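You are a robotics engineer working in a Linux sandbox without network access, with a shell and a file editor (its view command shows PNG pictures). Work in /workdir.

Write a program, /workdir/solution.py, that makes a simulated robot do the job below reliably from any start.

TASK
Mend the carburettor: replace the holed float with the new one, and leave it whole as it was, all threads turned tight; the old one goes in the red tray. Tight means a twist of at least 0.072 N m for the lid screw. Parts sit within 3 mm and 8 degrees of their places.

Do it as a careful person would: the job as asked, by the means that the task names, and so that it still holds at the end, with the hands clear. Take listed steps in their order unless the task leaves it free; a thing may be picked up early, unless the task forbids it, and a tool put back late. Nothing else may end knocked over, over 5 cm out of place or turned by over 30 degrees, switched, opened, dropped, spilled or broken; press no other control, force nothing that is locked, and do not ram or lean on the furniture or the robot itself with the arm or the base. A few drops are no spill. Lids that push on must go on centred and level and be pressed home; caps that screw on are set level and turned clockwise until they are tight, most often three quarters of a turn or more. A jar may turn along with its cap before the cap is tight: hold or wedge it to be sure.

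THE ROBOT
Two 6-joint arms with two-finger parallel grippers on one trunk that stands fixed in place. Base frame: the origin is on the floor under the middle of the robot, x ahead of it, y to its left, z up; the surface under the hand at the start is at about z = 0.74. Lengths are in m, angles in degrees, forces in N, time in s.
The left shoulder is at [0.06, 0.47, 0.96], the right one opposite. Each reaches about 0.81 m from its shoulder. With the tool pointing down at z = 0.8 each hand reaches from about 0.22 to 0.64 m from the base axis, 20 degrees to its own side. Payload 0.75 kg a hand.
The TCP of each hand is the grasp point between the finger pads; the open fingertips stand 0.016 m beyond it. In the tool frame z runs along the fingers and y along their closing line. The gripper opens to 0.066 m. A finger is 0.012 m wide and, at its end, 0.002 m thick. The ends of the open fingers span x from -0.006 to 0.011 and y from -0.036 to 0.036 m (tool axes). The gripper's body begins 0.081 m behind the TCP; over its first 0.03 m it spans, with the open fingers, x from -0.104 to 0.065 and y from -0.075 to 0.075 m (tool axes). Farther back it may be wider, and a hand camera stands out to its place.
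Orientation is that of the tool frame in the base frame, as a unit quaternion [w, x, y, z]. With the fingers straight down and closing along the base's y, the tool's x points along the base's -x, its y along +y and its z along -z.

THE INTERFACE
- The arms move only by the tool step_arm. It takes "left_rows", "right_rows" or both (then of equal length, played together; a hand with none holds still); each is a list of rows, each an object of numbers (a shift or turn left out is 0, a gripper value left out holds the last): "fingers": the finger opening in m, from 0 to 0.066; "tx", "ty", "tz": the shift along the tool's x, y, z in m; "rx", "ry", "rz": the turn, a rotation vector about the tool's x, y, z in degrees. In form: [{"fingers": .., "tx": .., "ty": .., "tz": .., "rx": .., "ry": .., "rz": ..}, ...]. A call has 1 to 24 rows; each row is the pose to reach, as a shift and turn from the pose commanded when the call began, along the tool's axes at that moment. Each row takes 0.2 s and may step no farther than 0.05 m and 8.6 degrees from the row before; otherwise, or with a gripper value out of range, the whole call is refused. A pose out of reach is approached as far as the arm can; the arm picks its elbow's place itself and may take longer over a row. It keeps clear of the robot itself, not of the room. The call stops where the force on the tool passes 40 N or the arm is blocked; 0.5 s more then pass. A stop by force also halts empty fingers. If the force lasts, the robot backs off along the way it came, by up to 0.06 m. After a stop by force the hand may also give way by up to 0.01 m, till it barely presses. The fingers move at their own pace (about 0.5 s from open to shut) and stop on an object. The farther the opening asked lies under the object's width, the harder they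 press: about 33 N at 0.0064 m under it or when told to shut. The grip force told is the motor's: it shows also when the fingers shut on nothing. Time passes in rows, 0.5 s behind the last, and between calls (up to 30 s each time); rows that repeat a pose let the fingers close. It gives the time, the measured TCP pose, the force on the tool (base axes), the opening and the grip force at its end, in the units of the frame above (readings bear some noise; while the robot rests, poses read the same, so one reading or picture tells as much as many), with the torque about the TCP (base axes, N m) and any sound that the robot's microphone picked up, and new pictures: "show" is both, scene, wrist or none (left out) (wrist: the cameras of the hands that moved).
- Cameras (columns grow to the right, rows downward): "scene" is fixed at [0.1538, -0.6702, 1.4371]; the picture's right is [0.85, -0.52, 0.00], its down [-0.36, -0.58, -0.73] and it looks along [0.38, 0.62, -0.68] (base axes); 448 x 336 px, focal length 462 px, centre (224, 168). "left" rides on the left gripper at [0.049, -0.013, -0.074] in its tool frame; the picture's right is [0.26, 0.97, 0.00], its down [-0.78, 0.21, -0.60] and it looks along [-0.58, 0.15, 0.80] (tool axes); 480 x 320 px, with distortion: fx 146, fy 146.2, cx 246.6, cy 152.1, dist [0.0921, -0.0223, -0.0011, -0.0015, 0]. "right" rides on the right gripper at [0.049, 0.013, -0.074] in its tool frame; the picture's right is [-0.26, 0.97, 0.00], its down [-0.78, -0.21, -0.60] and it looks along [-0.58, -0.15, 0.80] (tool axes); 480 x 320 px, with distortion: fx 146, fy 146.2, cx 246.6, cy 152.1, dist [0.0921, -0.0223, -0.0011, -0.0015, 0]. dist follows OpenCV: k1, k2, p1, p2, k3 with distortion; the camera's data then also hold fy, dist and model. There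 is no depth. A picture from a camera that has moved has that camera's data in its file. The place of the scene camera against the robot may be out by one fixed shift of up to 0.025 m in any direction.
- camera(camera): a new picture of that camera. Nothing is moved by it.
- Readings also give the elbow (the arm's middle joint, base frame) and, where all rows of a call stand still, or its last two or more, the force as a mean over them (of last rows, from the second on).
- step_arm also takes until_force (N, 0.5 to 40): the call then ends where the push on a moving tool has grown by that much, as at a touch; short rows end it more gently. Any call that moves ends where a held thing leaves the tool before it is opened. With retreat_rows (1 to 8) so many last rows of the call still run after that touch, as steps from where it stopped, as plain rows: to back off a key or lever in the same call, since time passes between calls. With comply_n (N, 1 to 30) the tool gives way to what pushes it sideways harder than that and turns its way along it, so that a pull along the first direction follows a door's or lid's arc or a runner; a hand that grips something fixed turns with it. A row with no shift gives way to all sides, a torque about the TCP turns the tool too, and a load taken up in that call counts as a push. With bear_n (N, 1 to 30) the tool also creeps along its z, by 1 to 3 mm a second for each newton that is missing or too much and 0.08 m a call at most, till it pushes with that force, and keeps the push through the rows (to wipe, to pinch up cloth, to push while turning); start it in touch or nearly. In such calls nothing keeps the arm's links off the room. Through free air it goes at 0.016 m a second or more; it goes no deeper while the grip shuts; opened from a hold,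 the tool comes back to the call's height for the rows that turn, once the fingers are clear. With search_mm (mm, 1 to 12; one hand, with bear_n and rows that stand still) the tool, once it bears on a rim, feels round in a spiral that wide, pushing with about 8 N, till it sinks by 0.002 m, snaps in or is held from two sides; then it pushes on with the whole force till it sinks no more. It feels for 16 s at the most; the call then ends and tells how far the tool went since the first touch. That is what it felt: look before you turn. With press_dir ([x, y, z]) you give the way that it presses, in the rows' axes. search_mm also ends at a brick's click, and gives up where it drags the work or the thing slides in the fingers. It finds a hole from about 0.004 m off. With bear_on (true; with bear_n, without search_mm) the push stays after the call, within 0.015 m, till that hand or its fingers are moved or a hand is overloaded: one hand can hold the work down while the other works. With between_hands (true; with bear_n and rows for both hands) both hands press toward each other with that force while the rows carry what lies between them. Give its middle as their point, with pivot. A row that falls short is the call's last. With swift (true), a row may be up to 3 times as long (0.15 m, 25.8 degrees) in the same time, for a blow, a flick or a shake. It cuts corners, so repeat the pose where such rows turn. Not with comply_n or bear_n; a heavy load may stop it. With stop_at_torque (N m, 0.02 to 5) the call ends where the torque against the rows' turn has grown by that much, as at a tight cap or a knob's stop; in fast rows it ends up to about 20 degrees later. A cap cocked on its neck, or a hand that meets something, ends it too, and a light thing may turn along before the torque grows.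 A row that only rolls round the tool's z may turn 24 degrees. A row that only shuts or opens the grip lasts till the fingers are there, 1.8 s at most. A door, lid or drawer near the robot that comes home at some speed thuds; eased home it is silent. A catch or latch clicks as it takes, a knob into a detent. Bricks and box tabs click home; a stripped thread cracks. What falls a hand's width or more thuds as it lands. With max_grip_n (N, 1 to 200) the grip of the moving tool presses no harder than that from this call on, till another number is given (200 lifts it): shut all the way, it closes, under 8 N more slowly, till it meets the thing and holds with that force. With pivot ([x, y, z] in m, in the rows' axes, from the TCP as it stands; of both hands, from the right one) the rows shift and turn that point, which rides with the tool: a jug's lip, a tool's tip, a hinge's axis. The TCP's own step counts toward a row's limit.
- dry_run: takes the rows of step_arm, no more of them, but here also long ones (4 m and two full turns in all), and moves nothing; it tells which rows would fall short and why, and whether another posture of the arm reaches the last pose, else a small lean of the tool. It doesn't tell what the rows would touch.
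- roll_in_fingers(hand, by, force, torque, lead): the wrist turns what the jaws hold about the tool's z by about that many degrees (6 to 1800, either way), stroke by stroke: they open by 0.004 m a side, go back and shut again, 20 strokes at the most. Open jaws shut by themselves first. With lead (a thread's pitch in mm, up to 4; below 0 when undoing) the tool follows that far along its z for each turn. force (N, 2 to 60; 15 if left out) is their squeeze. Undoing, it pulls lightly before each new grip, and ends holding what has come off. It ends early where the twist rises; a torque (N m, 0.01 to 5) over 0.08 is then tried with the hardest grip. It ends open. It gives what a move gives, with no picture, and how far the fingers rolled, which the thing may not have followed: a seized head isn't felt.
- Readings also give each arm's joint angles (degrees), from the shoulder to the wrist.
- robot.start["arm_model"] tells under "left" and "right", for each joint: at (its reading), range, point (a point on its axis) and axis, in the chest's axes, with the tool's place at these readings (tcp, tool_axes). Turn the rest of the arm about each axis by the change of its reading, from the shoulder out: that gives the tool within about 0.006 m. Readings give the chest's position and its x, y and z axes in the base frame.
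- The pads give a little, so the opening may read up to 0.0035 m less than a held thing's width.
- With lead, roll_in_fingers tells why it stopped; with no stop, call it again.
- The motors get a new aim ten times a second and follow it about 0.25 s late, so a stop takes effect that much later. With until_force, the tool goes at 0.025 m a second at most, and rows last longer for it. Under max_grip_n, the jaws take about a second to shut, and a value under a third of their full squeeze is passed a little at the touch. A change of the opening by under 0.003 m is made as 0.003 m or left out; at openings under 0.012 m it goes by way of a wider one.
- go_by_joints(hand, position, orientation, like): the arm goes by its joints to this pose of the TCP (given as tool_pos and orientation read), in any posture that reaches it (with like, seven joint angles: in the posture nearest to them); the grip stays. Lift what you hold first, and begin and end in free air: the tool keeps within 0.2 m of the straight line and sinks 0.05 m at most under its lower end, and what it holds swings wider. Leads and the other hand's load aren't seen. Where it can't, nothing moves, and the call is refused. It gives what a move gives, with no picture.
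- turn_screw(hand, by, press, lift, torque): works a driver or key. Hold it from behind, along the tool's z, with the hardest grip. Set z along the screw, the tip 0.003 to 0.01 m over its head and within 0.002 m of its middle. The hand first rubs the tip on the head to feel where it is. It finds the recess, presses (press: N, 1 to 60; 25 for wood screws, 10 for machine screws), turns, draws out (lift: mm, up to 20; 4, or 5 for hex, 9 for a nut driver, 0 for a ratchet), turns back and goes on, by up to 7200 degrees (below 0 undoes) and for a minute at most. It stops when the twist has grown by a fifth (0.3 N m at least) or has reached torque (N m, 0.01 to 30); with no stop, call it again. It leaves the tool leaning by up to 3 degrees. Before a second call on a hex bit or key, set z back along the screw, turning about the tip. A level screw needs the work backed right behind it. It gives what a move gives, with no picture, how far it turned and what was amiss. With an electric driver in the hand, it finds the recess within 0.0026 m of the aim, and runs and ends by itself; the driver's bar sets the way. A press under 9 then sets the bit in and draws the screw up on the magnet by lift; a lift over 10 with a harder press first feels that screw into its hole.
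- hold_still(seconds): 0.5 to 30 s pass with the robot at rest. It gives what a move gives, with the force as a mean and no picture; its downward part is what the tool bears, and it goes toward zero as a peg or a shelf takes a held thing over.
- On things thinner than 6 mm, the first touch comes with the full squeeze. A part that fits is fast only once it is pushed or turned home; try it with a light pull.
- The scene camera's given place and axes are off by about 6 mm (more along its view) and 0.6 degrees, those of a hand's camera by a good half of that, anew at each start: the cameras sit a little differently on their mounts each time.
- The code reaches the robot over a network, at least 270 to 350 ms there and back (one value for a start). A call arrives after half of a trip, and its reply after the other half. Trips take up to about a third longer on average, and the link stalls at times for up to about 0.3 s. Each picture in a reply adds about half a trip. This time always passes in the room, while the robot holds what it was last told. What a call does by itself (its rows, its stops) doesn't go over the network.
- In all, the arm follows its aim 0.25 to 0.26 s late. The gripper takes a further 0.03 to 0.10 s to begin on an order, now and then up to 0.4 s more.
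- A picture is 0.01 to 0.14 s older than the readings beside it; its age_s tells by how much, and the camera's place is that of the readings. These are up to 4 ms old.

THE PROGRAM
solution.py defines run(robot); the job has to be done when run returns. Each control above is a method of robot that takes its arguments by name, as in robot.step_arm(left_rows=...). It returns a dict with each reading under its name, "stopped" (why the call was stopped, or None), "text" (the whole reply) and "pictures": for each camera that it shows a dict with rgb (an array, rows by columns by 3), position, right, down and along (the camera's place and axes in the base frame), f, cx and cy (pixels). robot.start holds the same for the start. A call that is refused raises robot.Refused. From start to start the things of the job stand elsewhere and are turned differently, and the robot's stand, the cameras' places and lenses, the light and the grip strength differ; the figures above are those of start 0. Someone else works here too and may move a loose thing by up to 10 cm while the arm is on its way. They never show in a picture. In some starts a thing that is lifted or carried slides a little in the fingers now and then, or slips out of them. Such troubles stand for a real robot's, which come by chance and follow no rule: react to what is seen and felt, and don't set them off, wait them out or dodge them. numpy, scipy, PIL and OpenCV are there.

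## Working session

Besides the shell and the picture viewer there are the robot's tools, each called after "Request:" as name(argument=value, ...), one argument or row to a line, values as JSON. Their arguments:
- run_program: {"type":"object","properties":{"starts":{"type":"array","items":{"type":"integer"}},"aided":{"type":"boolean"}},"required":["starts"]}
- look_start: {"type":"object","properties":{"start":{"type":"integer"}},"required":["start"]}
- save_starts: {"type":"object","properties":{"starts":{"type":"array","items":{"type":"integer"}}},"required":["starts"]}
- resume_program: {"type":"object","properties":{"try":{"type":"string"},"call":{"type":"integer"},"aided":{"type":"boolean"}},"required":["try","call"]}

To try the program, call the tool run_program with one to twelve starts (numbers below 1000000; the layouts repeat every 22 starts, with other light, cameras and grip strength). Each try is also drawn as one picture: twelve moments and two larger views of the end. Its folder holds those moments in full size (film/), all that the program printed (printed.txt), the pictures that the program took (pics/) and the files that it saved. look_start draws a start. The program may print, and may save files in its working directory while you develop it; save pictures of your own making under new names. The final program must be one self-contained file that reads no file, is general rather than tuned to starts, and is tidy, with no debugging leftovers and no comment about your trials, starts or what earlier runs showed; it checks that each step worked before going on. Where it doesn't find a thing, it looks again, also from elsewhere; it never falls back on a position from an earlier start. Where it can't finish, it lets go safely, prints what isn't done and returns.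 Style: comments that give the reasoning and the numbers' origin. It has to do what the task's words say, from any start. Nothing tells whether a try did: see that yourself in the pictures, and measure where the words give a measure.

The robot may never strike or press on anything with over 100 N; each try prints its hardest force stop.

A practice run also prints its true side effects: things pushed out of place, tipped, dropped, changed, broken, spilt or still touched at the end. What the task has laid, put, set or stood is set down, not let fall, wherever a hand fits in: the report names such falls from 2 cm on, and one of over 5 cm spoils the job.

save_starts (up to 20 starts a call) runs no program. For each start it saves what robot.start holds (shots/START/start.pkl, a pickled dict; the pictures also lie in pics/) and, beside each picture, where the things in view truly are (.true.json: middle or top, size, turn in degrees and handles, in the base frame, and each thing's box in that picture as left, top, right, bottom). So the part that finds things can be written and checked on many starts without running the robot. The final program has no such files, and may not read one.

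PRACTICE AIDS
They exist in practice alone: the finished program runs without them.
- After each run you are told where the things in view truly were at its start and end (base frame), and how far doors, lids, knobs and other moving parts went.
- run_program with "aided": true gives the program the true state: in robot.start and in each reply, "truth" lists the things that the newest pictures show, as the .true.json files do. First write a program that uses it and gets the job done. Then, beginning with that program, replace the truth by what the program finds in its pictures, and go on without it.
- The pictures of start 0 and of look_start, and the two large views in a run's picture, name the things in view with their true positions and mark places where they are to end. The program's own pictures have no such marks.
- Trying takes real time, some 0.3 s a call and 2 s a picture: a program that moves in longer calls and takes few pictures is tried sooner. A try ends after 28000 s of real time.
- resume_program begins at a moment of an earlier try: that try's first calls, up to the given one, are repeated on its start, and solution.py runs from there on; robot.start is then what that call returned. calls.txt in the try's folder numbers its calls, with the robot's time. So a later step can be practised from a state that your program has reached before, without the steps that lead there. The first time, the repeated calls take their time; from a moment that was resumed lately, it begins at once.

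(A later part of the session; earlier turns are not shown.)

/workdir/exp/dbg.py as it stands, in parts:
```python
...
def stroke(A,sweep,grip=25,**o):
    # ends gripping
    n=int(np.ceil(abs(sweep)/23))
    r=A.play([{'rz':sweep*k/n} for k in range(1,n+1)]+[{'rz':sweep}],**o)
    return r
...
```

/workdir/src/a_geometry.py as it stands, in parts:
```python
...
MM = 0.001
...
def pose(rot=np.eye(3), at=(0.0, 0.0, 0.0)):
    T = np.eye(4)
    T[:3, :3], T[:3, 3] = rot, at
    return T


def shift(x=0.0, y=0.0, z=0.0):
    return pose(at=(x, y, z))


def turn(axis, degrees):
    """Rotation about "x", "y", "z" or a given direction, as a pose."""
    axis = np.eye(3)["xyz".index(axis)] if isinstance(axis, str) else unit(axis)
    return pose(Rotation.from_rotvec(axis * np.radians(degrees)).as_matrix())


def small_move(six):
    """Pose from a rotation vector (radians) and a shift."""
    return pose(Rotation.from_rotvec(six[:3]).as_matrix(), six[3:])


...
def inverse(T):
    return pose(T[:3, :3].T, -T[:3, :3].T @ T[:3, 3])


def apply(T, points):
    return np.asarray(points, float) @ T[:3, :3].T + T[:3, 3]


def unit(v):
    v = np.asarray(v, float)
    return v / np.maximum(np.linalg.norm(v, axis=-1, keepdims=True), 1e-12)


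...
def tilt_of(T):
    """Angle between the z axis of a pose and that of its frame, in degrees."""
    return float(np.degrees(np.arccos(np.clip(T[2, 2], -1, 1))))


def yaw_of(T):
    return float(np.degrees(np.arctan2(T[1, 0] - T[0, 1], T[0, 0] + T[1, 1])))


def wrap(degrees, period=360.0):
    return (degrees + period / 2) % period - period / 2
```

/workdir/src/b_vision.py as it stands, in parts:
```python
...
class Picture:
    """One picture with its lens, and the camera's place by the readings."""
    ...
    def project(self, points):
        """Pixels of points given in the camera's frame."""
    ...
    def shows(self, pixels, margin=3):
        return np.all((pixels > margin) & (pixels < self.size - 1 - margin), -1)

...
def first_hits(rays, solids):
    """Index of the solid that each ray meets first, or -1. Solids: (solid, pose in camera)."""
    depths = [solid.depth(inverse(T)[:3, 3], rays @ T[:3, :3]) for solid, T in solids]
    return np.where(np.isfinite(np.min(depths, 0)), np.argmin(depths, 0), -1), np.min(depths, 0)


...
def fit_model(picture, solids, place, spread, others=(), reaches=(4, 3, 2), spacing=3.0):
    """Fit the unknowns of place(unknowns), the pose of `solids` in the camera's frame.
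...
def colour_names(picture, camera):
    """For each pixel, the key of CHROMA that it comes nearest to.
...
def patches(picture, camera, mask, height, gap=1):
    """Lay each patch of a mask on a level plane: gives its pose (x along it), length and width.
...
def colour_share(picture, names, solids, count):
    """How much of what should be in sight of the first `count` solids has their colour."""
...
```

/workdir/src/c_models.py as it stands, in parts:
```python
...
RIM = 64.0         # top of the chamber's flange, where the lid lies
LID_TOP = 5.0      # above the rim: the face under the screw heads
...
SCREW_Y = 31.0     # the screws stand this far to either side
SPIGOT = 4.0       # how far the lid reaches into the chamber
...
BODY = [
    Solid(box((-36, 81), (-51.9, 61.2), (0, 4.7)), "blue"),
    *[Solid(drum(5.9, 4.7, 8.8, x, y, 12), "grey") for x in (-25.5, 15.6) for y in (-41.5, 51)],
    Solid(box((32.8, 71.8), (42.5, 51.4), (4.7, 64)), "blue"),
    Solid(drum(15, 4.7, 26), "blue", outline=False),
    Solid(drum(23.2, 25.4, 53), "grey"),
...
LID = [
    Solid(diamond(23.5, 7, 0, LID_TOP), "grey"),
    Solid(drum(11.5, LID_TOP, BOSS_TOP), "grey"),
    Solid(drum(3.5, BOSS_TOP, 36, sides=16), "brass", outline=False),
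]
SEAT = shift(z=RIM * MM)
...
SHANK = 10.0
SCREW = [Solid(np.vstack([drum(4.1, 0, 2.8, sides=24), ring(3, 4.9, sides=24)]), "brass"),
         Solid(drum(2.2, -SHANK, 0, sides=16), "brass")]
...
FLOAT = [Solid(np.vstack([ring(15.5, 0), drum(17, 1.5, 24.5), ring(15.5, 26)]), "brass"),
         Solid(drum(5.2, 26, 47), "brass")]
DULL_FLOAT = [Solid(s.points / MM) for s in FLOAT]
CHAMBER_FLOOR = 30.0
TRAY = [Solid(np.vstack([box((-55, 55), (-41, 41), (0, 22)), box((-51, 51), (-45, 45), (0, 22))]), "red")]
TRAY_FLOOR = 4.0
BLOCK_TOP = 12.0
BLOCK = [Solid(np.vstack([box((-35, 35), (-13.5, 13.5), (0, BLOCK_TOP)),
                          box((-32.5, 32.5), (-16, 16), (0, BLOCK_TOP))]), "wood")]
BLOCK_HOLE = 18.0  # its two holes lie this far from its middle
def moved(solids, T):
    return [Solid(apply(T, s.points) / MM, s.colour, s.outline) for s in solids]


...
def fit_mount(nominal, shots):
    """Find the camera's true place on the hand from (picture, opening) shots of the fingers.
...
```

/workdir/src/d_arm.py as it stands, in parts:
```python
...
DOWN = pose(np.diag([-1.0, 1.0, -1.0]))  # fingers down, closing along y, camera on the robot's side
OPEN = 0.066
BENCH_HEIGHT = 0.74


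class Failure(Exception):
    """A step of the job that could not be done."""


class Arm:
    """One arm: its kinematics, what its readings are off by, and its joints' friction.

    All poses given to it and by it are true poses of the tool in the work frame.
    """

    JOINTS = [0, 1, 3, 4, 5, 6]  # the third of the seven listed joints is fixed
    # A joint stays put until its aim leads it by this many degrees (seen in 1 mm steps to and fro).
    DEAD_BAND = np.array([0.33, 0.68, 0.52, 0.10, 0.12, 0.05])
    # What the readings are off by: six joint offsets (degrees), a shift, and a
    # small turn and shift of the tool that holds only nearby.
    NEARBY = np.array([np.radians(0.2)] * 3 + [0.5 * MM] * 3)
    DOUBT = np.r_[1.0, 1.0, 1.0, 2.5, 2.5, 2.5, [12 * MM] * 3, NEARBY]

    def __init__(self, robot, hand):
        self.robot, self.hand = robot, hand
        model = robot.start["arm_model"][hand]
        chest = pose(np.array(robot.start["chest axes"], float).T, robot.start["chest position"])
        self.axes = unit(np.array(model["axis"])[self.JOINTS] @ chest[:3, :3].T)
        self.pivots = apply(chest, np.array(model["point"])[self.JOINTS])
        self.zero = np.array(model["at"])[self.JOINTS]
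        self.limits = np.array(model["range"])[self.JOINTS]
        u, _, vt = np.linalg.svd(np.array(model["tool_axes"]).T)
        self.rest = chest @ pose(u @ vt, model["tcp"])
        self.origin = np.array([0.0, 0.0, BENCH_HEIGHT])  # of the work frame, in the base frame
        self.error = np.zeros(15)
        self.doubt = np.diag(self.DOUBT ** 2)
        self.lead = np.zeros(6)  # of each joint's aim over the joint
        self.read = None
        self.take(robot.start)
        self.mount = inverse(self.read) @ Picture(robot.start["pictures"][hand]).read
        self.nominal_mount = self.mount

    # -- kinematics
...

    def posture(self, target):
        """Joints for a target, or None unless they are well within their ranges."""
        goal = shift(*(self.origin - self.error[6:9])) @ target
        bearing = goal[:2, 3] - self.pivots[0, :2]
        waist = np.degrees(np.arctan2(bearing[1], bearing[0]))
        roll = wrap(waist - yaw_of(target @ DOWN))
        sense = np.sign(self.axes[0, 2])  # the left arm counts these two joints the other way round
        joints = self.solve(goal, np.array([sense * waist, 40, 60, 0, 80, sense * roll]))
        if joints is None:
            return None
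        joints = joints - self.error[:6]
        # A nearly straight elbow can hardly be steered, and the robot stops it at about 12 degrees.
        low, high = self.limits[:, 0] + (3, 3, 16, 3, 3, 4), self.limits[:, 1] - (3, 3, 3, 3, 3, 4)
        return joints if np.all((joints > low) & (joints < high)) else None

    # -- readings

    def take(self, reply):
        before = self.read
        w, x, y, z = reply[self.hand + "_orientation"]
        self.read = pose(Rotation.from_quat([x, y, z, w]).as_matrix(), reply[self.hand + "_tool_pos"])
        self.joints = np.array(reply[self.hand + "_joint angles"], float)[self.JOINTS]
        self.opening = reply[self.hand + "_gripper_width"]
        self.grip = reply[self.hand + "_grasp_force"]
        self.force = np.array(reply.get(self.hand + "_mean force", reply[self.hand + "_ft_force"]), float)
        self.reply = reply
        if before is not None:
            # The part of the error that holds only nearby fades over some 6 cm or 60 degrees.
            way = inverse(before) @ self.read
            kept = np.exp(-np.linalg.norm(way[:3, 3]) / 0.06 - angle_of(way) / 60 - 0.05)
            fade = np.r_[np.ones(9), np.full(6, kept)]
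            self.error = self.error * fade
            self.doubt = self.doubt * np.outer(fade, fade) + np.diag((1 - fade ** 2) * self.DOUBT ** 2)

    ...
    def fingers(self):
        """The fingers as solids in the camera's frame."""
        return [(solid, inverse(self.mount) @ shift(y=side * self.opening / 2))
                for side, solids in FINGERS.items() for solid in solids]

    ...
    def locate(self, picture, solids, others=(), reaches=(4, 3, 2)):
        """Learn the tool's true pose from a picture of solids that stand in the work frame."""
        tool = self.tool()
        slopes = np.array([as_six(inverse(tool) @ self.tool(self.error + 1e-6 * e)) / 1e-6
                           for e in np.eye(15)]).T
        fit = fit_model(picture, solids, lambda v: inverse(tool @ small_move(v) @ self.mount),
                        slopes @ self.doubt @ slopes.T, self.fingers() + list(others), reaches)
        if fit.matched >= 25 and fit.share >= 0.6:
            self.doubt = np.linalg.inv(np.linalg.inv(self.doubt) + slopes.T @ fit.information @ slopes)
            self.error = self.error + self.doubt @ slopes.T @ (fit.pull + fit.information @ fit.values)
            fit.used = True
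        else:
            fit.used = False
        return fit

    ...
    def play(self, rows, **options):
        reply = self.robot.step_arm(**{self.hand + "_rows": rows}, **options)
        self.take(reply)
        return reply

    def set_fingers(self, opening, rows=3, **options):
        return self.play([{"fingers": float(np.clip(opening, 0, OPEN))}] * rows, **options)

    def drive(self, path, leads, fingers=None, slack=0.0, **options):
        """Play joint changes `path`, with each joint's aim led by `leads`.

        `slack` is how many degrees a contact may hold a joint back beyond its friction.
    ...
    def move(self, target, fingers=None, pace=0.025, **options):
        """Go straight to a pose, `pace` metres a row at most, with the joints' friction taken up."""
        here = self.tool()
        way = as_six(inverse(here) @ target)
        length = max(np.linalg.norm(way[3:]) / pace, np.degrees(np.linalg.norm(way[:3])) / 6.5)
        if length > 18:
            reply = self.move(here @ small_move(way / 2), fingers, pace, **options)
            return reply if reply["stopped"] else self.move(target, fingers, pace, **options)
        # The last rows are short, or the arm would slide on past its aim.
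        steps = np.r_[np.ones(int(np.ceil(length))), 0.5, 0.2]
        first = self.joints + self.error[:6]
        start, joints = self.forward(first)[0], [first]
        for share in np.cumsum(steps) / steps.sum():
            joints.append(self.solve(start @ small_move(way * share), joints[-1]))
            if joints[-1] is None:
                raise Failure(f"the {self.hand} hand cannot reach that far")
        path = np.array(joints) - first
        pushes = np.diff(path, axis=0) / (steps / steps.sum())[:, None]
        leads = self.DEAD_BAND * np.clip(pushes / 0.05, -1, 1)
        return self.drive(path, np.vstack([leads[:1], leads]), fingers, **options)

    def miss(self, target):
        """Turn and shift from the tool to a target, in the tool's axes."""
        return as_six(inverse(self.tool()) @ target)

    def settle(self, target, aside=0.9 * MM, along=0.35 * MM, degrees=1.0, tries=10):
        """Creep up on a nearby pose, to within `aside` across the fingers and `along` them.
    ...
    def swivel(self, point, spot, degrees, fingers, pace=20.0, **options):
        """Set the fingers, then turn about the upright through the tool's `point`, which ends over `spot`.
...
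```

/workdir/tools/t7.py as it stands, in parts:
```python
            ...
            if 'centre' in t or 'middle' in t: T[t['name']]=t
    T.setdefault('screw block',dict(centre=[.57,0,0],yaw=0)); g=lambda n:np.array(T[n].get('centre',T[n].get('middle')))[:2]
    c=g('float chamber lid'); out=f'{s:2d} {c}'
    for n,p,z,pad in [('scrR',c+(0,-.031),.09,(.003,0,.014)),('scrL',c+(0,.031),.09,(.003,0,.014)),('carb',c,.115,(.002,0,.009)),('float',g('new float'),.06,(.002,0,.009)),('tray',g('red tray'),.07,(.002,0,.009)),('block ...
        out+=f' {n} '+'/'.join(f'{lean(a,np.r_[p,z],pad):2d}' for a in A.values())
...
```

View /workdir/view/a.png

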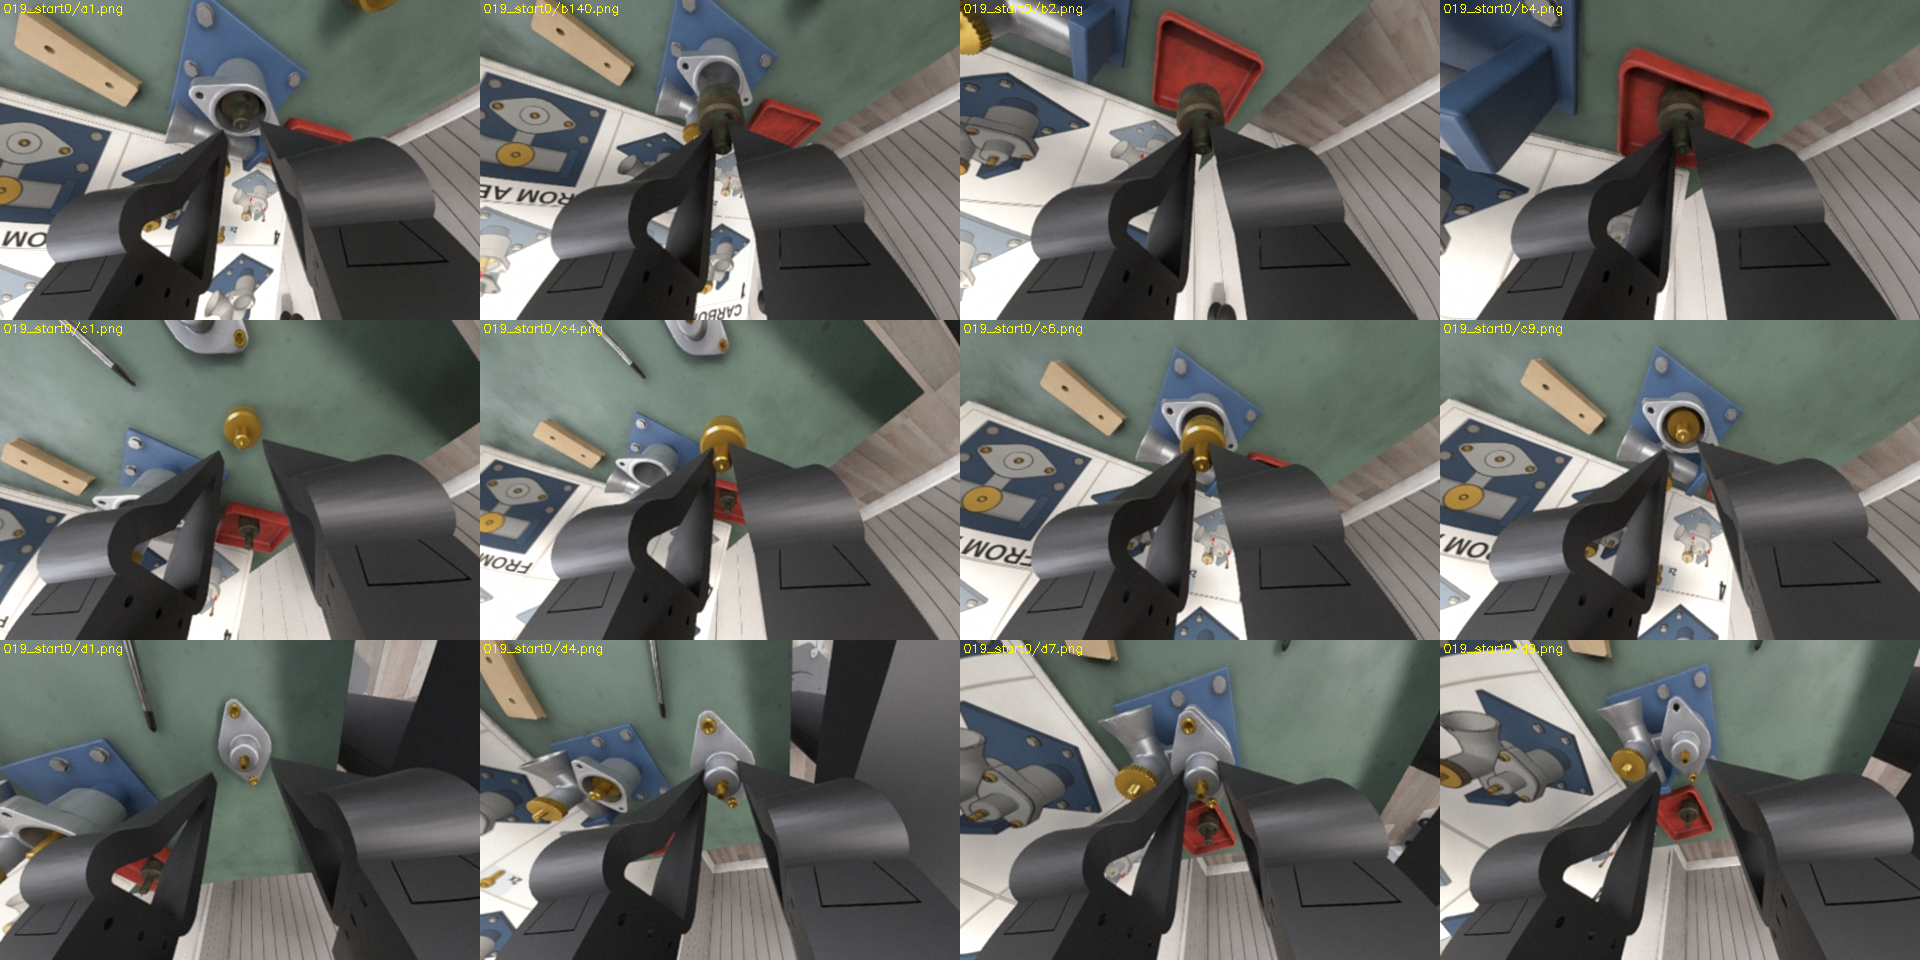

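```bash
cd /workdir; df -h . | tail -1; du -sh runs; ls runs/038_start44/pics | head -5; head -5 runs/038_start44/calls.txt | cut -c1-200
python - <<'EOF'
p='src/d_arm.py'; s=open(p).read()
s=s.replace('''BENCH_HEIGHT = 0.74


class Failure(Exception):
    """A step of the job that could not be done."""

''','''BENCH_HEIGHT = 0.74
CRUISE = 0.165  # height of the TCP at which a held float clears the carburettor (0.1 m) by 15 mm
UPRIGHT_REACH = 0.58  # from the shoulder, with the fingers straight down


class Failure(Exception):
    """A step of the job that could not be done."""


class Mishap(Failure):
    """Something that a fresh look and another attempt may put right."""


def hand_pose(point, yaw, lean=0.0, pad=(0.0, 0.0, 0.0)):
    """The tool with its `pad` at a point, and its fingers leaning toward `yaw` about their closing line."""
    return shift(*point) @ turn("z", yaw) @ turn("y", -lean) @ DOWN @ shift(*-np.asarray(pad))

''')
s=s.replace("[12 * MM] * 3, NEARBY]","25 * MM, 25 * MM, 12 * MM, NEARBY]")
s=s.replace('''        self.read = None
        self.take(robot.start)
        self.mount = inverse(self.read) @ Picture(robot.start["pictures"][hand]).read
        self.nominal_mount = self.mount
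''','''        self.side = 1 if hand == "left" else -1
        self.held = None
        self.read = None
        self.take(robot.start)
        self.mount = inverse(self.read) @ Picture(robot.start["pictures"][hand]).read
''')
s=s.replace('''    def posture(self, target):
        """Joints for a target, or None unless they are well within their ranges."""
        goal = shift(*(self.origin - self.error[6:9])) @ target
        bearing = goal[:2, 3] - self.pivots[0, :2]
        waist = np.degrees(np.arctan2(bearing[1], bearing[0]))
''','''    def offset(self, points):
        """Level way from the shoulder to points in the work frame."""
        return np.asarray(points)[..., :2] + (self.origin - self.error[6:9] - self.pivots[0])[:2]

    def distance(self, points):
        return np.linalg.norm(self.offset(points), axis=-1)

    def bearing(self, point):
        x, y = self.offset(point)
        return float(np.degrees(np.arctan2(y, x)))

    def posture(self, target):
        """Joints for a target, or None unless they are well within their ranges."""
        goal = shift(*(self.origin - self.error[6:9])) @ target
        waist = self.bearing(target[:3, 3])
''')
s=s.replace('''    # -- readings
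''','''    def within_reach(self, target, pad=(0.0, 0.0, 0.0)):
        """The target, leant outward about the tool's point `pad` just as far as the arm needs."""
        point = apply(target, pad)
        about = shift(*point) @ turn("z", self.bearing(point))
        for lean in np.r_[0:10, 10:46:3]:
            leant = about @ turn("y", -lean) @ inverse(about) @ target
            if self.posture(leant) is not None:
                return leant
        raise Mishap(f"the {self.hand} hand cannot reach that far")

    def view_of(self, point, height, swing=0.0):
        """A pose from which the camera sees a point on the bench clear of the fingers."""
        back = max(self.distance(point) - 0.5, 0.0)
        # The camera is 0.05 m nearer and 0.07 m higher than the TCP; it sees best 15 degrees off the tool's axis.
        lean = np.clip(np.degrees(np.arctan2(back + 0.05, height + 0.07)) - 15, 0, 35)
        above = shift(point[0], point[1], height) @ turn("z", self.bearing(point))
        return self.within_reach(above @ shift(x=-back) @ turn("y", -lean) @ turn("z", swing) @ DOWN)

    # -- readings
''')
s=s.replace('''        self.force = np.array(reply.get(self.hand + "_mean force", reply[self.hand + "_ft_force"]), float)
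        self.reply = reply
''','')
s=s.replace('''        if fit.matched >= 25 and fit.share >= 0.6:
''','''        fit.used = fit.matched >= 25 and fit.share >= 0.6
        if fit.used:
''').replace('''            fit.used = True
        else:
            fit.used = False
''','')
s=s.replace('''        self.take(reply)
        return reply

    def set_fingers(self, opening, rows=3, **options):
        return self.play([{"fingers": float(np.clip(opening, 0, OPEN))}] * rows, **options)
''','''        self.take(reply)
        if self.held and self.opening < self.held.width / 2:
            thing, self.held = self.held, None
            raise Mishap(f"the {thing.name} slipped out of the fingers")
        return reply

    def set_fingers(self, opening):
        self.play([{"fingers": float(opening)}] * 2)
''')
s=s.replace('''                raise Failure(f"the {self.hand} hand cannot reach that far")
        path''','''                raise Mishap(f"the {self.hand} hand cannot reach that far")
        path''')
s=s.replace('''    def miss(self, target):''','''    def travel(self, target, fingers=None):
        """Go to a pose over the top of everything on the bench."""
        stops = [self.within_reach(shift(z=CRUISE - T[2, 3]) @ T)
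                 for T in (self.tool(), target) if T[2, 3] < CRUISE - 0.01]
        for stop in stops + [target]:
            if self.move(stop, fingers)["stopped"]:
                raise Mishap(f"the {self.hand} arm met something on its way")

    def miss(self, target):''')
open(p,'w').write(s)
EOF
cat > src/e_things.py <<'EOF'


# --------------------------------------------------------------------- things

class Thing:
    """A loose thing: its shape, how it is gripped, and where it is."""

    def __init__(self, name, solids, grip_height=0.0, pad=(0, 0, 0), width=0.0, opening=0.0, foot=0.0):
        self.name, self.solids = name, solids
        self.grip_height = grip_height * MM  # this point of its axis goes to ...
        self.pad = np.array(pad) * MM        # ... this point between the fingertips
        self.width, self.opening = width * MM, opening * MM
        self.foot = foot * MM                # how far it reaches below its frame
        points = np.vstack([solid.points for solid in solids])
        self.size = np.ptp(points, axis=0)
        self.radius = np.linalg.norm(points[:, :2], axis=1).max()
        self.pose = None   # where it stands, if that is known
        self.hold = None   # its pose in the tool, while a hand has it
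        self.yaw = 0.0     # as last seen, to tell its two alike ends apart
        self.seated = False  # in its place on the carburettor

    def grip_point(self, T):
        return apply(T, (0, 0, self.grip_height))


class Screw(Thing):
    PITCH = 0.7 * MM   # an M4 thread
    TRAVEL = 3.8 * MM  # how far the head rises until the thread lets go

    def __init__(self, side):
        # The fingertips, which are centred at x = 3 mm, come down to 1.7 mm above the head's under face.
        super().__init__("left screw" if side > 0 else "right screw", SCREW, 3.7, (3, 0, 14), 7.7, 14)
        self.side = side
        self.lift = 0.0    # of its head over the lid
        self.arm = None    # the one that turns it
        self.parked = False  # in the block


class Bench:
    """What is known of the bench and the things on it, and how the hand cameras find it out."""

    CELL = 5 * MM
    # Points to look at, round the carburettor, when searching.
    VIEWS = MM * np.array([(0, 0), (20, 130), (30, -150), (-130, 0), (110, 120), (110, -90),
                           (-120, 160), (-100, -200), (40, 240), (60, -260)])

    def __init__(self):
        self.lid = Thing("lid", LID, 17, (2, 0, 11), 22.5, 40, SPIGOT)
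        self.old_float = Thing("holed float", DULL_FLOAT, 40, (2, 0, 9), 10.2, 25)
        self.new_float = Thing("new float", FLOAT, 40, (2, 0, 9), 10.2, 30)
        self.block = Thing("screw block", BLOCK, 7.5, (3, 0, 14), 31.5, 60)
        self.tray = Thing("red tray", TRAY)
        self.screws = [Screw(-1), Screw(1)]
        self.things = [self.lid, self.old_float, self.new_float, self.block, self.tray, *self.screws]
        self.lid.pose, self.old_float.pose = SEAT, shift(z=CHAMBER_FLOOR * MM)
        for thing in (self.lid, self.old_float, *self.screws):
            thing.seated = True
        xs, ys = np.arange(-0.3, 0.2, self.CELL), np.arange(-0.35, 0.35, self.CELL)
        self.cells = np.stack(np.meshgrid(xs, ys, [0.0], indexing="ij"), -1)[:, :, 0]
        self.bare = np.zeros(self.cells.shape[:2], bool)

    # -- where things are

    def lid_hole(self, screw):
        return self.lid.pose @ shift(y=screw.side * SCREW_Y * MM, z=LID_TOP * MM)

    def block_hole(self, screw):
        return self.block.pose @ shift(x=screw.side * BLOCK_HOLE * MM, z=BLOCK_TOP * MM)

    def place_of(self, arm, thing):
        if thing is arm.held:
            return arm.tool() @ thing.hold
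        if thing in self.screws and thing.seated:
            return self.lid_hole(thing) @ shift(z=thing.lift)
        if thing in self.screws and thing.parked and self.block.pose is not None:
            return self.block_hole(thing)
        return thing.pose

    def solids(self, arm, *without):
        """The known things in the frame of an arm's camera."""
        to_camera = inverse(arm.camera())
        places = [(thing, self.place_of(arm, thing)) for thing in self.things if thing not in without]
        return [(solid, to_camera @ T) for thing, T in places if T is not None for solid in thing.solids]

    def surroundings(self, arm, *without):
        """All that may hide something or stand behind it."""
        to_camera = inverse(arm.camera())
        return self.solids(arm, *without) + arm.fingers() + [(solid, to_camera) for solid in BODY]

    # -- looking

    def locate(self, arm, picture, reaches):
        """Learn the arm's true pose from the carburettor, which is bolted down."""
        if self.lid.seated:
            return arm.locate(picture, BODY + moved(LID, self.lid.pose), self.solids(arm, self.lid), reaches)
        return arm.locate(picture, BODY, self.solids(arm), reaches)

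    def look(self, arm):
        picture = arm.look()
        picture.located = any(self.locate(arm, picture, reaches).used for reaches in ((4, 3, 2), (9, 6, 4, 3, 2)))
        picture.names = colour_names(picture, arm.camera())
        if arm.tool()[2, 3] > 0.13:
            self.map_bare(arm, picture)
        return picture

    def find_carburettor(self, arm):
        """Put the work frame on the blue patch that has the carburettor's outline.

        The engine's base and the leaflet's drawings are blue too, but fail the outline.
        """
        picture, camera = arm.look(), arm.camera()
        names = colour_names(picture, camera)
        best, most = None, 40
        for plate, length, width in patches(picture, camera, names == "blue", 0.005, gap=9):
            if 0.07 < length < 0.2 and width > 0.04:
                trial = copy.copy(arm)
                trial.origin = arm.origin + (plate[:3, 3] - BODY[0].points.mean(0)) * (1, 1, 0)
                fit = self.locate(trial, picture, (12, 8, 5, 3, 2))
                if fit.used and fit.matched > most:
                    best, most = trial, fit.matched
        if best:
            arm.origin, arm.error, arm.doubt = best.origin, best.error, best.doubt
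        return best is not None

    def fit_thing(self, arm, picture, thing, guess, spread, reaches):
        """The pose of a thing near a guess and how much outline bears it out; None if it isn't there."""
        riders = [screw for screw in self.screws if screw.parked] if thing is self.block else []
        others, to_camera = self.surroundings(arm, thing, *riders), inverse(arm.camera())
        fit = fit_model(picture, thing.solids, lambda v: to_camera @ guess @ small_move(v), spread, others, reaches)
        T = guess @ small_move(fit.values)
        scene = [(solid, to_camera @ T) for solid in thing.solids] + others
        if fit.matched >= 12 and fit.share >= 0.6 and colour_share(picture, picture.names, scene,
                                                                    len(thing.solids)) >= 0.55:
            return T, fit.matched
        return None

    def spot(self, arm, picture, thing):
        """Find a thing that stands on the bench: where it was last, or else anywhere in the picture."""
        def standing(T, yaw):
            return shift(T[0, 3], T[1, 3], thing.foot) @ turn("z", yaw)

        # The arm's idea of the bench's height is good to 2 mm, of its level to a third of a degree.
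        spread = [0.005, 0.005, 0.15, 8 * MM, 8 * MM, 2 * MM]
        found = []
        if thing.pose is not None:
            found.append(self.fit_thing(arm, picture, thing, standing(thing.pose, thing.yaw), spread, (6, 4, 3, 2)))
        if not any(found):
            long_way = 90 * (thing.size[1] > thing.size[0] + MM)
            mask = picture.names == thing.solids[0].colour
            for patch, length, width in patches(picture, arm.camera(), mask, thing.size[2] / 2):
                sizes = np.array([length, width]) / np.sort(thing.size[:2])[::-1]
                if 0.6 < sizes.min() and sizes.max() < 2.2 and np.linalg.norm(patch[:2, 3]) < 0.36:
                    yaw = thing.yaw + wrap(yaw_of(patch) - long_way - thing.yaw, 180)
                    found.append(self.fit_thing(arm, picture, thing, standing(patch, yaw), spread, (8, 5, 3, 2)))
        if any(found):
            thing.pose = max(filter(None, found), key=lambda result: result[1])[0]
            thing.yaw = yaw_of(thing.pose)
        return any(found)

    def find(self, arm, thing):
        """Look round the bench for a thing, beginning where it was last."""
        last = [] if thing.pose is None else [thing.pose[:2, 3]]
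        for point in last + list(self.VIEWS):
            arm.travel(arm.view_of(point, 0.2), fingers=None if arm.held else 0.02)
            if self.spot(arm, self.look(arm), thing):
                return
        thing.pose = None
        raise Failure(f"the {thing.name} is nowhere to be seen")

    def fit_hold(self, arm, picture):
        """Measure how the held thing sits in the fingers. The pads leave it free to slide and to tip between them."""
        thing = arm.held
        about = shift(*thing.pad)
        small = thing in self.screws  # only its part between the fingertips shows, so these must not mask it
        others = [] if small else self.surroundings(arm, thing)
        # Tipping and sliding along the line of sight look much alike, so it counts
        # as upright as it was picked up unless that leaves the outline unexplained.
        for tipping, reaches in ((0.015, (3, 2, 2)), (0.3, (8, 5, 3, 2, 2))):
            def hold(v):
                return about @ small_move(v) @ inverse(about) @ thing.hold
            fit = fit_model(picture, thing.solids, lambda v: inverse(arm.mount) @ hold(v),
                            [0.003, tipping, 0.03, 2 * MM, 0.3 * MM, 1.2 * MM], others, reaches, 1.0 if small else 2.0)
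            if fit.matched >= 15 and fit.share >= 0.6:
                thing.hold = hold(fit.values)
                return True
        return False

    def head_lift(self, arm, picture, screw, hole):
        """How far a screw's head stands over the mouth of a hole; None if there is no head."""
        others, to_camera = self.surroundings(arm, screw), inverse(arm.camera())
        fit = fit_model(picture, SCREW[:1], lambda v: to_camera @ hole @ shift(v[0], v[1], 2 * MM + v[2]),
                        [0.3 * MM, 0.3 * MM, 4 * MM], others, (4, 3, 2, 2), 1.0)
        return 2 * MM + fit.values[2] if fit.matched >= 10 and fit.share >= 0.55 else None

    # -- free room

    def map_bare(self, arm, picture):
        """Note which cells of the bench show nothing but bench."""
        points = apply(inverse(arm.camera()), self.cells.reshape(-1, 3))
        pixels = picture.project(points)
        seen = np.flatnonzero(picture.shows(pixels) & (points[:, 2] > 0.1) & (np.linalg.norm(points, axis=1) < 0.45))
        owner, _ = first_hits(points[seen], self.surroundings(arm))
        seen = seen[owner < 0]
        # The screwdriver's shaft mirrors the bench's colour, but shows as a thin line.
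        light = picture.rgb.mean(2).astype(np.uint8)
        line = np.abs(np.log((cv2.GaussianBlur(light, (3, 3), 0) + 10.0) / (cv2.medianBlur(light, 15) + 10.0))) > 0.2
        plain = cv2.erode(((picture.names == "bench") & ~line).astype(np.uint8), np.ones((3, 3), np.uint8))
        columns, rows = pixels[seen].round().astype(int).T
        self.bare.flat[seen] = plain[rows, columns]

    def room(self, moving):
        """For each cell, the distance to the nearest thing other than `moving`, or to what hasn't been seen."""
        room = cv2.distanceTransform(np.pad(self.bare, 1).astype(np.uint8), cv2.DIST_L2, 5)[1:-1, 1:-1] * self.CELL
        for thing in self.things:
            if thing is not moving and thing.pose is not None:
                beyond = np.abs(apply(inverse(thing.pose), self.cells)[..., :2]) - thing.size[:2] / 2
                room = np.minimum(room, np.linalg.norm(np.maximum(beyond, 0), axis=-1))
        return room

    def free_spot(self, thing, arms):
        """A free place for a thing, as easy as may be for the given arms to reach."""
        room, needed = self.room(thing), max(thing.radius, 0.025) + 0.01
        # The hand needs more room beside the carburettor, which is taller than the fingers are long.
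        near = np.linalg.norm(self.cells - BODY[0].points.mean(0), axis=-1)
        cost = 0.3 * near + 3 * np.maximum(0.14 - near, 0) - np.minimum(room, needed + 0.025)
        cost += sum(3 * np.maximum(arm.distance(self.cells) - UPRIGHT_REACH + 0.02, 0) for arm in arms)
        cost[(room < needed) | (self.cells[..., 0] > 0.04)] = np.inf  # the leaflet stands behind
        if np.isinf(cost.min()):
            return None
        return shift(*self.cells.reshape(-1, 3)[np.argmin(cost)]) @ shift(z=thing.foot)
EOF
sed -i '1s/^/import copy\n\n/' src/a_geometry.py
cat > src/f_job.py <<'EOF'


# -------------------------------------------------------------------- the job

class Job:
    """Takes the carburettor apart and puts it together again, one arm at a time."""

    STEEPEST = 38          # lean of the fingers, in degrees, at which the hand still clears the bench
    STEEPEST_IN_BORE = 24  # and at which they still fit into the chamber beside the float's stem
    STROKE = 88.0          # degrees; further round, the fingers would meet the lid's boss

    def __init__(self, robot):
        self.arms = [Arm(robot, "right"), Arm(robot, "left")]
        self.bench = Bench()
        self.arm = None  # the one that is over the bench
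        self.calibrated = []
        self.block_home = None

    # -- arms

    def park(self, arm):
        """Draw an arm back to its own side, well over the bench."""
        point = np.array([0.25, 0.38 * arm.side, BENCH_HEIGHT + 0.26]) - arm.origin + arm.error[6:9]
        arm.travel(hand_pose(point, 0))

    def use(self, arm):
        """Make room for an arm, and calibrate it the first time."""
        if arm is not self.arm:
            self.park(next(other for other in self.arms if other is not arm))
            self.arm = arm
        if arm not in self.calibrated:
            self.calibrate(arm)
            self.calibrated.append(arm)
        return arm

    def calibrate(self, arm):
        """Find the camera's place on the hand, and then the hand's place by the carburettor."""
        points = [(0, 0)] if self.calibrated else [(0.46, -0.1), (0.46, -0.25), (0.46, 0.05), (0.36, -0.1)]
        nominal, matched = arm.mount, 0.0
        for swing, point in itertools.product((0, 35 * arm.side), points):
            arm.travel(arm.view_of(point, 0.22, swing))
            if matched < 0.6:
                shots = []
                for opening in (OPEN, 0.042, 0.02):
                    arm.set_fingers(opening)
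                    shots.append((arm.look(), arm.opening))
                arm.mount, matched = fit_mount(nominal, shots)
            if self.bench.find_carburettor(arm):
                break
        else:
            raise Failure("the carburettor is nowhere to be seen")
        # Views from other sides tell the joints' offsets from one another.
        for height, swing in ((0.17, -50 * arm.side), (0.15, 0), (0.19, 40 * arm.side)):
            arm.travel(arm.view_of((0, 0), height, swing))
            if not self.bench.look(arm).located and not self.bench.find_carburettor(arm):
                raise Failure("the carburettor cannot be made out from close by")

    def survey(self):
        bench, (right, left) = self.bench, self.arms
        self.use(right)
        left.origin = right.origin - right.error[6:9]
        for point in bench.VIEWS[1:4]:
            right.travel(right.view_of(point, 0.2))
            picture = bench.look(right)
            for thing in (bench.tray, bench.new_float, bench.block):
                bench.spot(right, picture, thing)
        for thing in (bench.tray, bench.new_float, bench.block):
            if thing.pose is None:
                bench.find(right, thing)

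    def persist(self, step, *arguments):
        """Do a step, and after a mishap free the hand and begin it again."""
        for _ in range(5):
            try:
                return step(*arguments)
            except Mishap as mishap:
                trouble = mishap
                print(f"Trying again: {mishap}.")
                self.free_hand()
        raise Failure(str(trouble))

    def free_hand(self):
        """Set down whatever the hand holds, and raise it."""
        arm = self.arm
        if arm.held:
            self.set_aside(arm, [arm])
        else:
            arm.move(arm.within_reach(shift(z=0.02) @ arm.tool()), pace=0.006)

    # -- carrying

    def hand_yaw(self, arm, thing, T):
        """How the hand is turned at a thing's pose: leaning outward then reaches farthest."""
        bearing = arm.bearing(T[:3, 3])
        if thing is self.bench.lid:
            return wrap(yaw_of(T) + arm.bearing((0, 0)))
        if thing is self.bench.block:
            # The jaws span it only crosswise, but turn it square from 20 degrees off.
            off = wrap(yaw_of(T) - bearing, 180)
            play = 0 if arm.distance(T[:3, 3]) < UPRIGHT_REACH else 20
            return bearing + off - np.clip(off, -play, play)
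        return bearing

    def lean_for(self, arm, thing, T, yaw=None):
        """The least lean at which an arm can lift a thing straight up from a pose, and some to spare."""
        yaw = self.hand_yaw(arm, thing, T) if yaw is None else yaw
        point = thing.grip_point(T) + (0, 0, 0.045)
        for lean in range(0, self.STEEPEST + 1, 2):
            if arm.posture(hand_pose(point, yaw, lean, thing.pad)) is not None:
                return lean + 2 * (lean > 0)
        return np.inf

    def grip(self, arm, thing, T):
        """Shut the fingers on a thing that stands at a pose, and note how it sits in them."""
        arm.set_fingers(0)
        if abs(arm.opening - thing.width) > 0.0025:
            arm.set_fingers(thing.opening)
            raise Mishap(f"the fingers missed the {thing.name}")
        self.take_hold(arm, thing, T)

    def take_hold(self, arm, thing, T):
        # The pads centre the thing and bring its axis into their plane.
        tool = arm.tool()
        point = apply(inverse(tool), thing.grip_point(T)) * (1, 0, 1)
        lean = np.degrees(np.arctan2(-tool[2, 0], -tool[2, 2]))
        yaw = yaw_of(T) - yaw_of(tool @ DOWN)
        if thing is self.bench.block:
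            yaw = 180 * round(yaw / 180)
        thing.hold = shift(*point) @ DOWN @ turn("y", lean) @ turn("z", yaw) @ shift(z=-thing.grip_height)
        thing.pose, thing.seated, arm.held = None, False, thing

    def release(self, arm):
        """Open the fingers and lift them off; returns the thing."""
        thing, arm.held = arm.held, None
        T = arm.tool() @ thing.hold
        thing.yaw = yaw_of(T)
        thing.pose = shift(*T[:3, 3]) @ turn("z", thing.yaw)
        arm.set_fingers(min(thing.opening, thing.width + 0.014))
        arm.move(arm.within_reach(shift(z=0.025) @ arm.tool(), thing.pad), pace=0.005)
        return thing

    def pick(self, arm, thing, lean):
        bench, planned = self.bench, thing.pose

        def target(height):
            point = thing.grip_point(thing.pose) + (0, 0, height)
            return hand_pose(point, self.hand_yaw(arm, thing, thing.pose), lean, thing.pad)

        def check():
            picture = bench.look(arm)
            if thing.seated or thing is bench.old_float:
                return
            if not bench.spot(arm, picture, thing):
                bench.find(arm, thing)
                raise Mishap(f"the {thing.name} was not where it had been")
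            if np.linalg.norm((thing.pose - planned)[:3, 3]) > 0.02:
                raise Mishap(f"the {thing.name} has been moved")

        self.use(arm)
        arm.travel(arm.within_reach(target(0.075), thing.pad), fingers=thing.opening)
        check()
        arm.move(target(0.028), pace=0.01)
        check()
        arm.settle(target(0.022), 1.2 * MM, 2.5 * MM)
        arm.move(target(0), pace=0.004)
        arm.settle(target(0), 1.5 * MM, 1.2 * MM, tries=4)
        lifted = target(0.045)
        self.grip(arm, thing, thing.pose)
        arm.move(lifted, pace=0.005)

    def holding_at(self, arm, T, yaw=None):
        """The tool's pose that brings the held thing to T, or turned about T's axis so that the hand has `yaw`."""
        tool = T @ inverse(arm.held.hold)
        if yaw is not None:
            tool = T @ turn("z", yaw - yaw_of(tool @ DOWN)) @ inverse(arm.held.hold)
        return tool

    def lower(self, arm, target, beyond):
        """Bring the held thing down until it rests; returns how far above the target that is."""
        for _ in range(3):  # the joints' friction alone can feel like a touch
            before = arm.tool()[2, 3]
            arm.move(shift(z=-beyond) @ target, pace=0.002, until_force=5)
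            height = arm.tool()[2, 3] - target[2, 3]
            if height < 1.5 * MM or before - arm.tool()[2, 3] < 0.5 * MM:
                break
        return height

    def set_down(self, arm, T, yaw):
        target = self.holding_at(arm, T, yaw)
        arm.move(arm.within_reach(shift(z=0.012) @ target, arm.held.pad), pace=0.01)
        self.lower(arm, arm.within_reach(target, arm.held.pad), 0.008)
        return self.release(arm)

    def set_aside(self, arm, arms):
        """Stand the held thing on a free spot that the given arms can reach."""
        bench, thing, spot = self.bench, arm.held, None
        for point in bench.VIEWS:
            last, spot = spot, bench.free_spot(thing, arms)
            if spot is None:
                arm.travel(arm.view_of(point, 0.2))
            elif last is not None and np.linalg.norm((spot - last)[:3, 3]) < 0.03:
                break  # it is still free when seen from above it
            else:
                above = self.holding_at(arm, shift(z=0.115) @ spot, arm.bearing(spot[:3, 3]))
                arm.travel(arm.within_reach(above))
            bench.look(arm)
        if spot is None:
            raise Failure(f"there is no room to set the {thing.name} down")
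        self.set_down(arm, spot, arm.bearing(spot[:3, 3]))

    def put_in_tray(self, arm):
        bench, tray = self.bench, self.bench.tray
        for _ in range(3):
            planned = tray.pose
            yaw = arm.bearing(planned[:3, 3])
            arm.travel(arm.within_reach(self.holding_at(arm, shift(z=0.09) @ planned, yaw)))
            if not bench.spot(arm, bench.look(arm), tray):
                bench.find(arm, tray)
            if np.linalg.norm((tray.pose - planned)[:3, 3]) < 0.02:
                break
        floor = tray.pose @ shift(z=TRAY_FLOOR * MM)
        if arm.posture(self.holding_at(arm, floor, yaw)) is None:
            floor = shift(*-0.02 * unit(arm.offset(floor[:3, 3]))) @ floor  # 8 mm are still left to the wall
        if arm.posture(self.holding_at(arm, floor, yaw)) is None:
            raise Mishap("the tray is out of this hand's reach")
        self.set_down(arm, floor, yaw)

    def fit_in(self, arm, seat, depth, yaw):
        """Lower the held thing straight into the chamber, which it enters by `depth`."""
        bench, thing = self.bench, arm.held

        def target(height):
            return arm.within_reach(self.holding_at(arm, shift(z=height) @ seat, yaw), thing.pad)

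        arm.travel(target(depth + 0.025))
        bench.fit_hold(arm, bench.look(arm))
        for _ in range(4):
            arm.move(target(depth + 0.008), pace=0.006)
            picture = bench.look(arm)
            bench.fit_hold(arm, picture)
            arm.settle(target(depth + 0.005), 0.7 * MM, 1.5 * MM, tries=15)
            if picture.located and self.lower(arm, target(0), 0.005) < 2.5 * MM:
                self.release(arm)
                thing.pose, thing.seated = seat, True
                return
        raise Mishap(f"the {thing.name} will not go in")

    def carry(self, thing, goal, put):
        """Bring a thing to the pose goal() and put(arm) it there; by way of the bench if no arm reaches both."""
        for _ in range(3):
            if thing.pose is None:
                self.bench.find(self.arm, thing)
            leans = {arm: (self.lean_for(arm, thing, thing.pose), self.lean_for(arm, thing, goal()))
                     for arm in self.arms}
            arm = min(self.arms, key=lambda a: max(leans[a]) + 5 * (a is not self.arm))
            in_bore = thing.seated or np.linalg.norm(goal()[:2, 3]) < MM
            if max(leans[arm]) <= (self.STEEPEST_IN_BORE if in_bore else self.STEEPEST):
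                self.pick(arm, thing, max(leans[arm]))
                return put(arm)
            self.move_aside(thing, [min(self.arms, key=lambda a: leans[a][1])])
        raise Failure(f"neither arm can bring the {thing.name} to its place")

    def move_aside(self, thing, takers):
        """Move a thing to a free spot within easy reach of the arms that will need it."""
        if thing.pose is None:
            self.bench.find(self.arm, thing)
        leans = {arm: self.lean_for(arm, thing, thing.pose) for arm in self.arms}
        arm = min(self.arms, key=lambda a: leans[a] + 5 * (a is not self.arm))
        arms = [a for a in self.arms if a is arm or a in takers]
        spot, lean = self.bench.free_spot(thing, arms), leans[arm]
        if spot is not None:
            lean = max(lean, self.lean_for(arm, thing, spot, arm.bearing(spot[:3, 3])))
        if np.isinf(lean):
            raise Failure(f"the {thing.name} is out of reach")
        self.pick(arm, thing, lean)
        self.set_aside(arm, arms)

    # -- screws

    def at_head(self, arm, screw, hole, height, yaw, lean=0.0):
        """The fingers round a screw's head that stands `height` over a hole."""
        point = screw.grip_point(shift(z=height) @ hole)
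        target = arm.within_reach(hand_pose(point, yaw, lean, screw.pad), screw.pad)
        # Leaning lowers a corner of the open fingertips, 7 mm from their middle.
        return shift(z=0.007 * np.sin(np.radians(tilt_of(target @ DOWN)))) @ target

    def inspect(self, arm, screw):
        """Look at a screw in the lid from close above, and measure how far its head stands out."""
        bench = self.bench
        for yaw in (-90, -60, -120):
            target = self.at_head(arm, screw, bench.lid_hole(screw), screw.lift + 0.014, yaw * arm.side)
            if np.linalg.norm(arm.miss(target)[3:5]) > 0.012:
                arm.travel(shift(z=0.015) @ target, fingers=screw.opening)
                bench.look(arm)
            else:
                arm.set_fingers(screw.opening)
            arm.move(target, pace=0.006)
            picture = bench.look(arm)
            lift = bench.head_lift(arm, picture, screw, bench.lid_hole(screw))
            if picture.located and lift is not None:
                screw.lift = float(np.clip(lift, 0, Screw.TRAVEL))
                return lift
        raise Failure(f"the {screw.name} cannot be seen in the lid")

    def regrip(self, arm, screw, sense):
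        """Bring the open fingers round a screw's head, ready for a stroke."""
        yaw = -90 * arm.side - sense * self.STROKE / 2
        hole = self.bench.lid_hole(screw)
        # Only 2.8 mm of the head are straight-sided, so near the lid the height has to be exact.
        target = self.at_head(arm, screw, hole, 0.55 * screw.lift, yaw)
        arm.swivel(screw.pad, hole[:3, 3], yaw - yaw_of(arm.tool() @ DOWN), screw.opening)
        if arm.miss(target)[5] > 0.006:
            arm.settle(shift(z=0.008) @ target, 1.2 * MM, 4 * MM)
            arm.move(shift(z=0.001) @ target, pace=0.003)
        arm.settle(target, 1.1 * MM, 0.4 * MM + 0.2 * screw.lift)

    def wind(self, arm, screw, sense, strokes, pace=20.0):
        """Turn a screw by strokes of the wrist: anticlockwise for sense 1, clockwise for -1."""
        for _ in range(strokes):
            self.regrip(arm, screw, sense)
            arm.swivel(screw.pad, self.bench.lid_hole(screw)[:3, 3], sense * self.STROKE, 0, pace)
            screw.lift = float(np.clip(screw.lift + sense * Screw.PITCH * self.STROKE / 360, 0, Screw.TRAVEL))

    def draw_out(self, arm, screw):
        """Pull lightly on a screw while turning it; returns whether it came."""
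        hole = self.bench.lid_hole(screw)
        self.regrip(arm, screw, 1)
        arm.swivel(screw.pad, hole[:3, 3], self.STROKE - 25, 0)
        low, point = arm.tool(), apply(arm.tool(), screw.pad)
        self.take_hold(arm, screw, hole @ shift(z=Screw.TRAVEL))
        screw.seated, arm.held = True, None
        # The arm is soft, about 1 N a millimetre, so a thread that still holds just keeps it down.
        arm.move(shift(*point) @ shift(z=0.008) @ turn("z", 20) @ shift(*-point) @ low, pace=0.003)
        gripped = arm.opening > screw.width / 2
        if gripped and arm.tool()[2, 3] - low[2, 3] > 0.004:
            screw.seated, arm.held = False, screw
            arm.move(arm.within_reach(shift(z=0.012) @ arm.tool(), screw.pad), pace=0.004)
            return True
        if gripped:
            arm.move(shift(z=(low - arm.tool())[2, 3]) @ arm.tool(), pace=0.003)
        return False

    def plant(self, arm, screw, hole, refresh):
        """Stand the held screw in hole(). The play is about a millimetre, so it may take several pecks."""
        bench = self.bench
        yaw = -90 * arm.side

        def target(height):
            T = shift(*hole(screw)[:3, 3]) @ shift(z=height + SHANK * MM)
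            return arm.within_reach(self.holding_at(arm, T, yaw), apply(screw.hold, (0, 0, -SHANK * MM)))

        def depth():
            return (hole(screw)[:3, 3] - apply(arm.tool() @ screw.hold, (0, 0, -SHANK * MM)))[2]

        for _ in range(3):
            planned = hole(screw)
            arm.travel(target(0.045))
            refresh(bench.look(arm))
            if np.linalg.norm((hole(screw) - planned)[:3, 3]) < 0.02:
                break
        for _ in range(12):
            arm.move(target(0.007), pace=0.008)
            picture = bench.look(arm)
            refresh(picture)
            bench.fit_hold(arm, picture)
            arm.settle(target(0.003), 0.5 * MM, 1 * MM, tries=15)
            arm.move(target(-0.005), pace=0.002)
            if depth() > 0.002:
                arm.move(target(-0.009), pace=0.002)
                if depth() > 0.0045:
                    self.release(arm).pose = None
                    return
            arm.move(shift(z=0.008) @ arm.tool(), pace=0.004)
        raise Failure(f"the {screw.name} will not go into its hole")

    def see_block(self, picture):
        if not self.bench.spot(self.arm, picture, self.bench.block):
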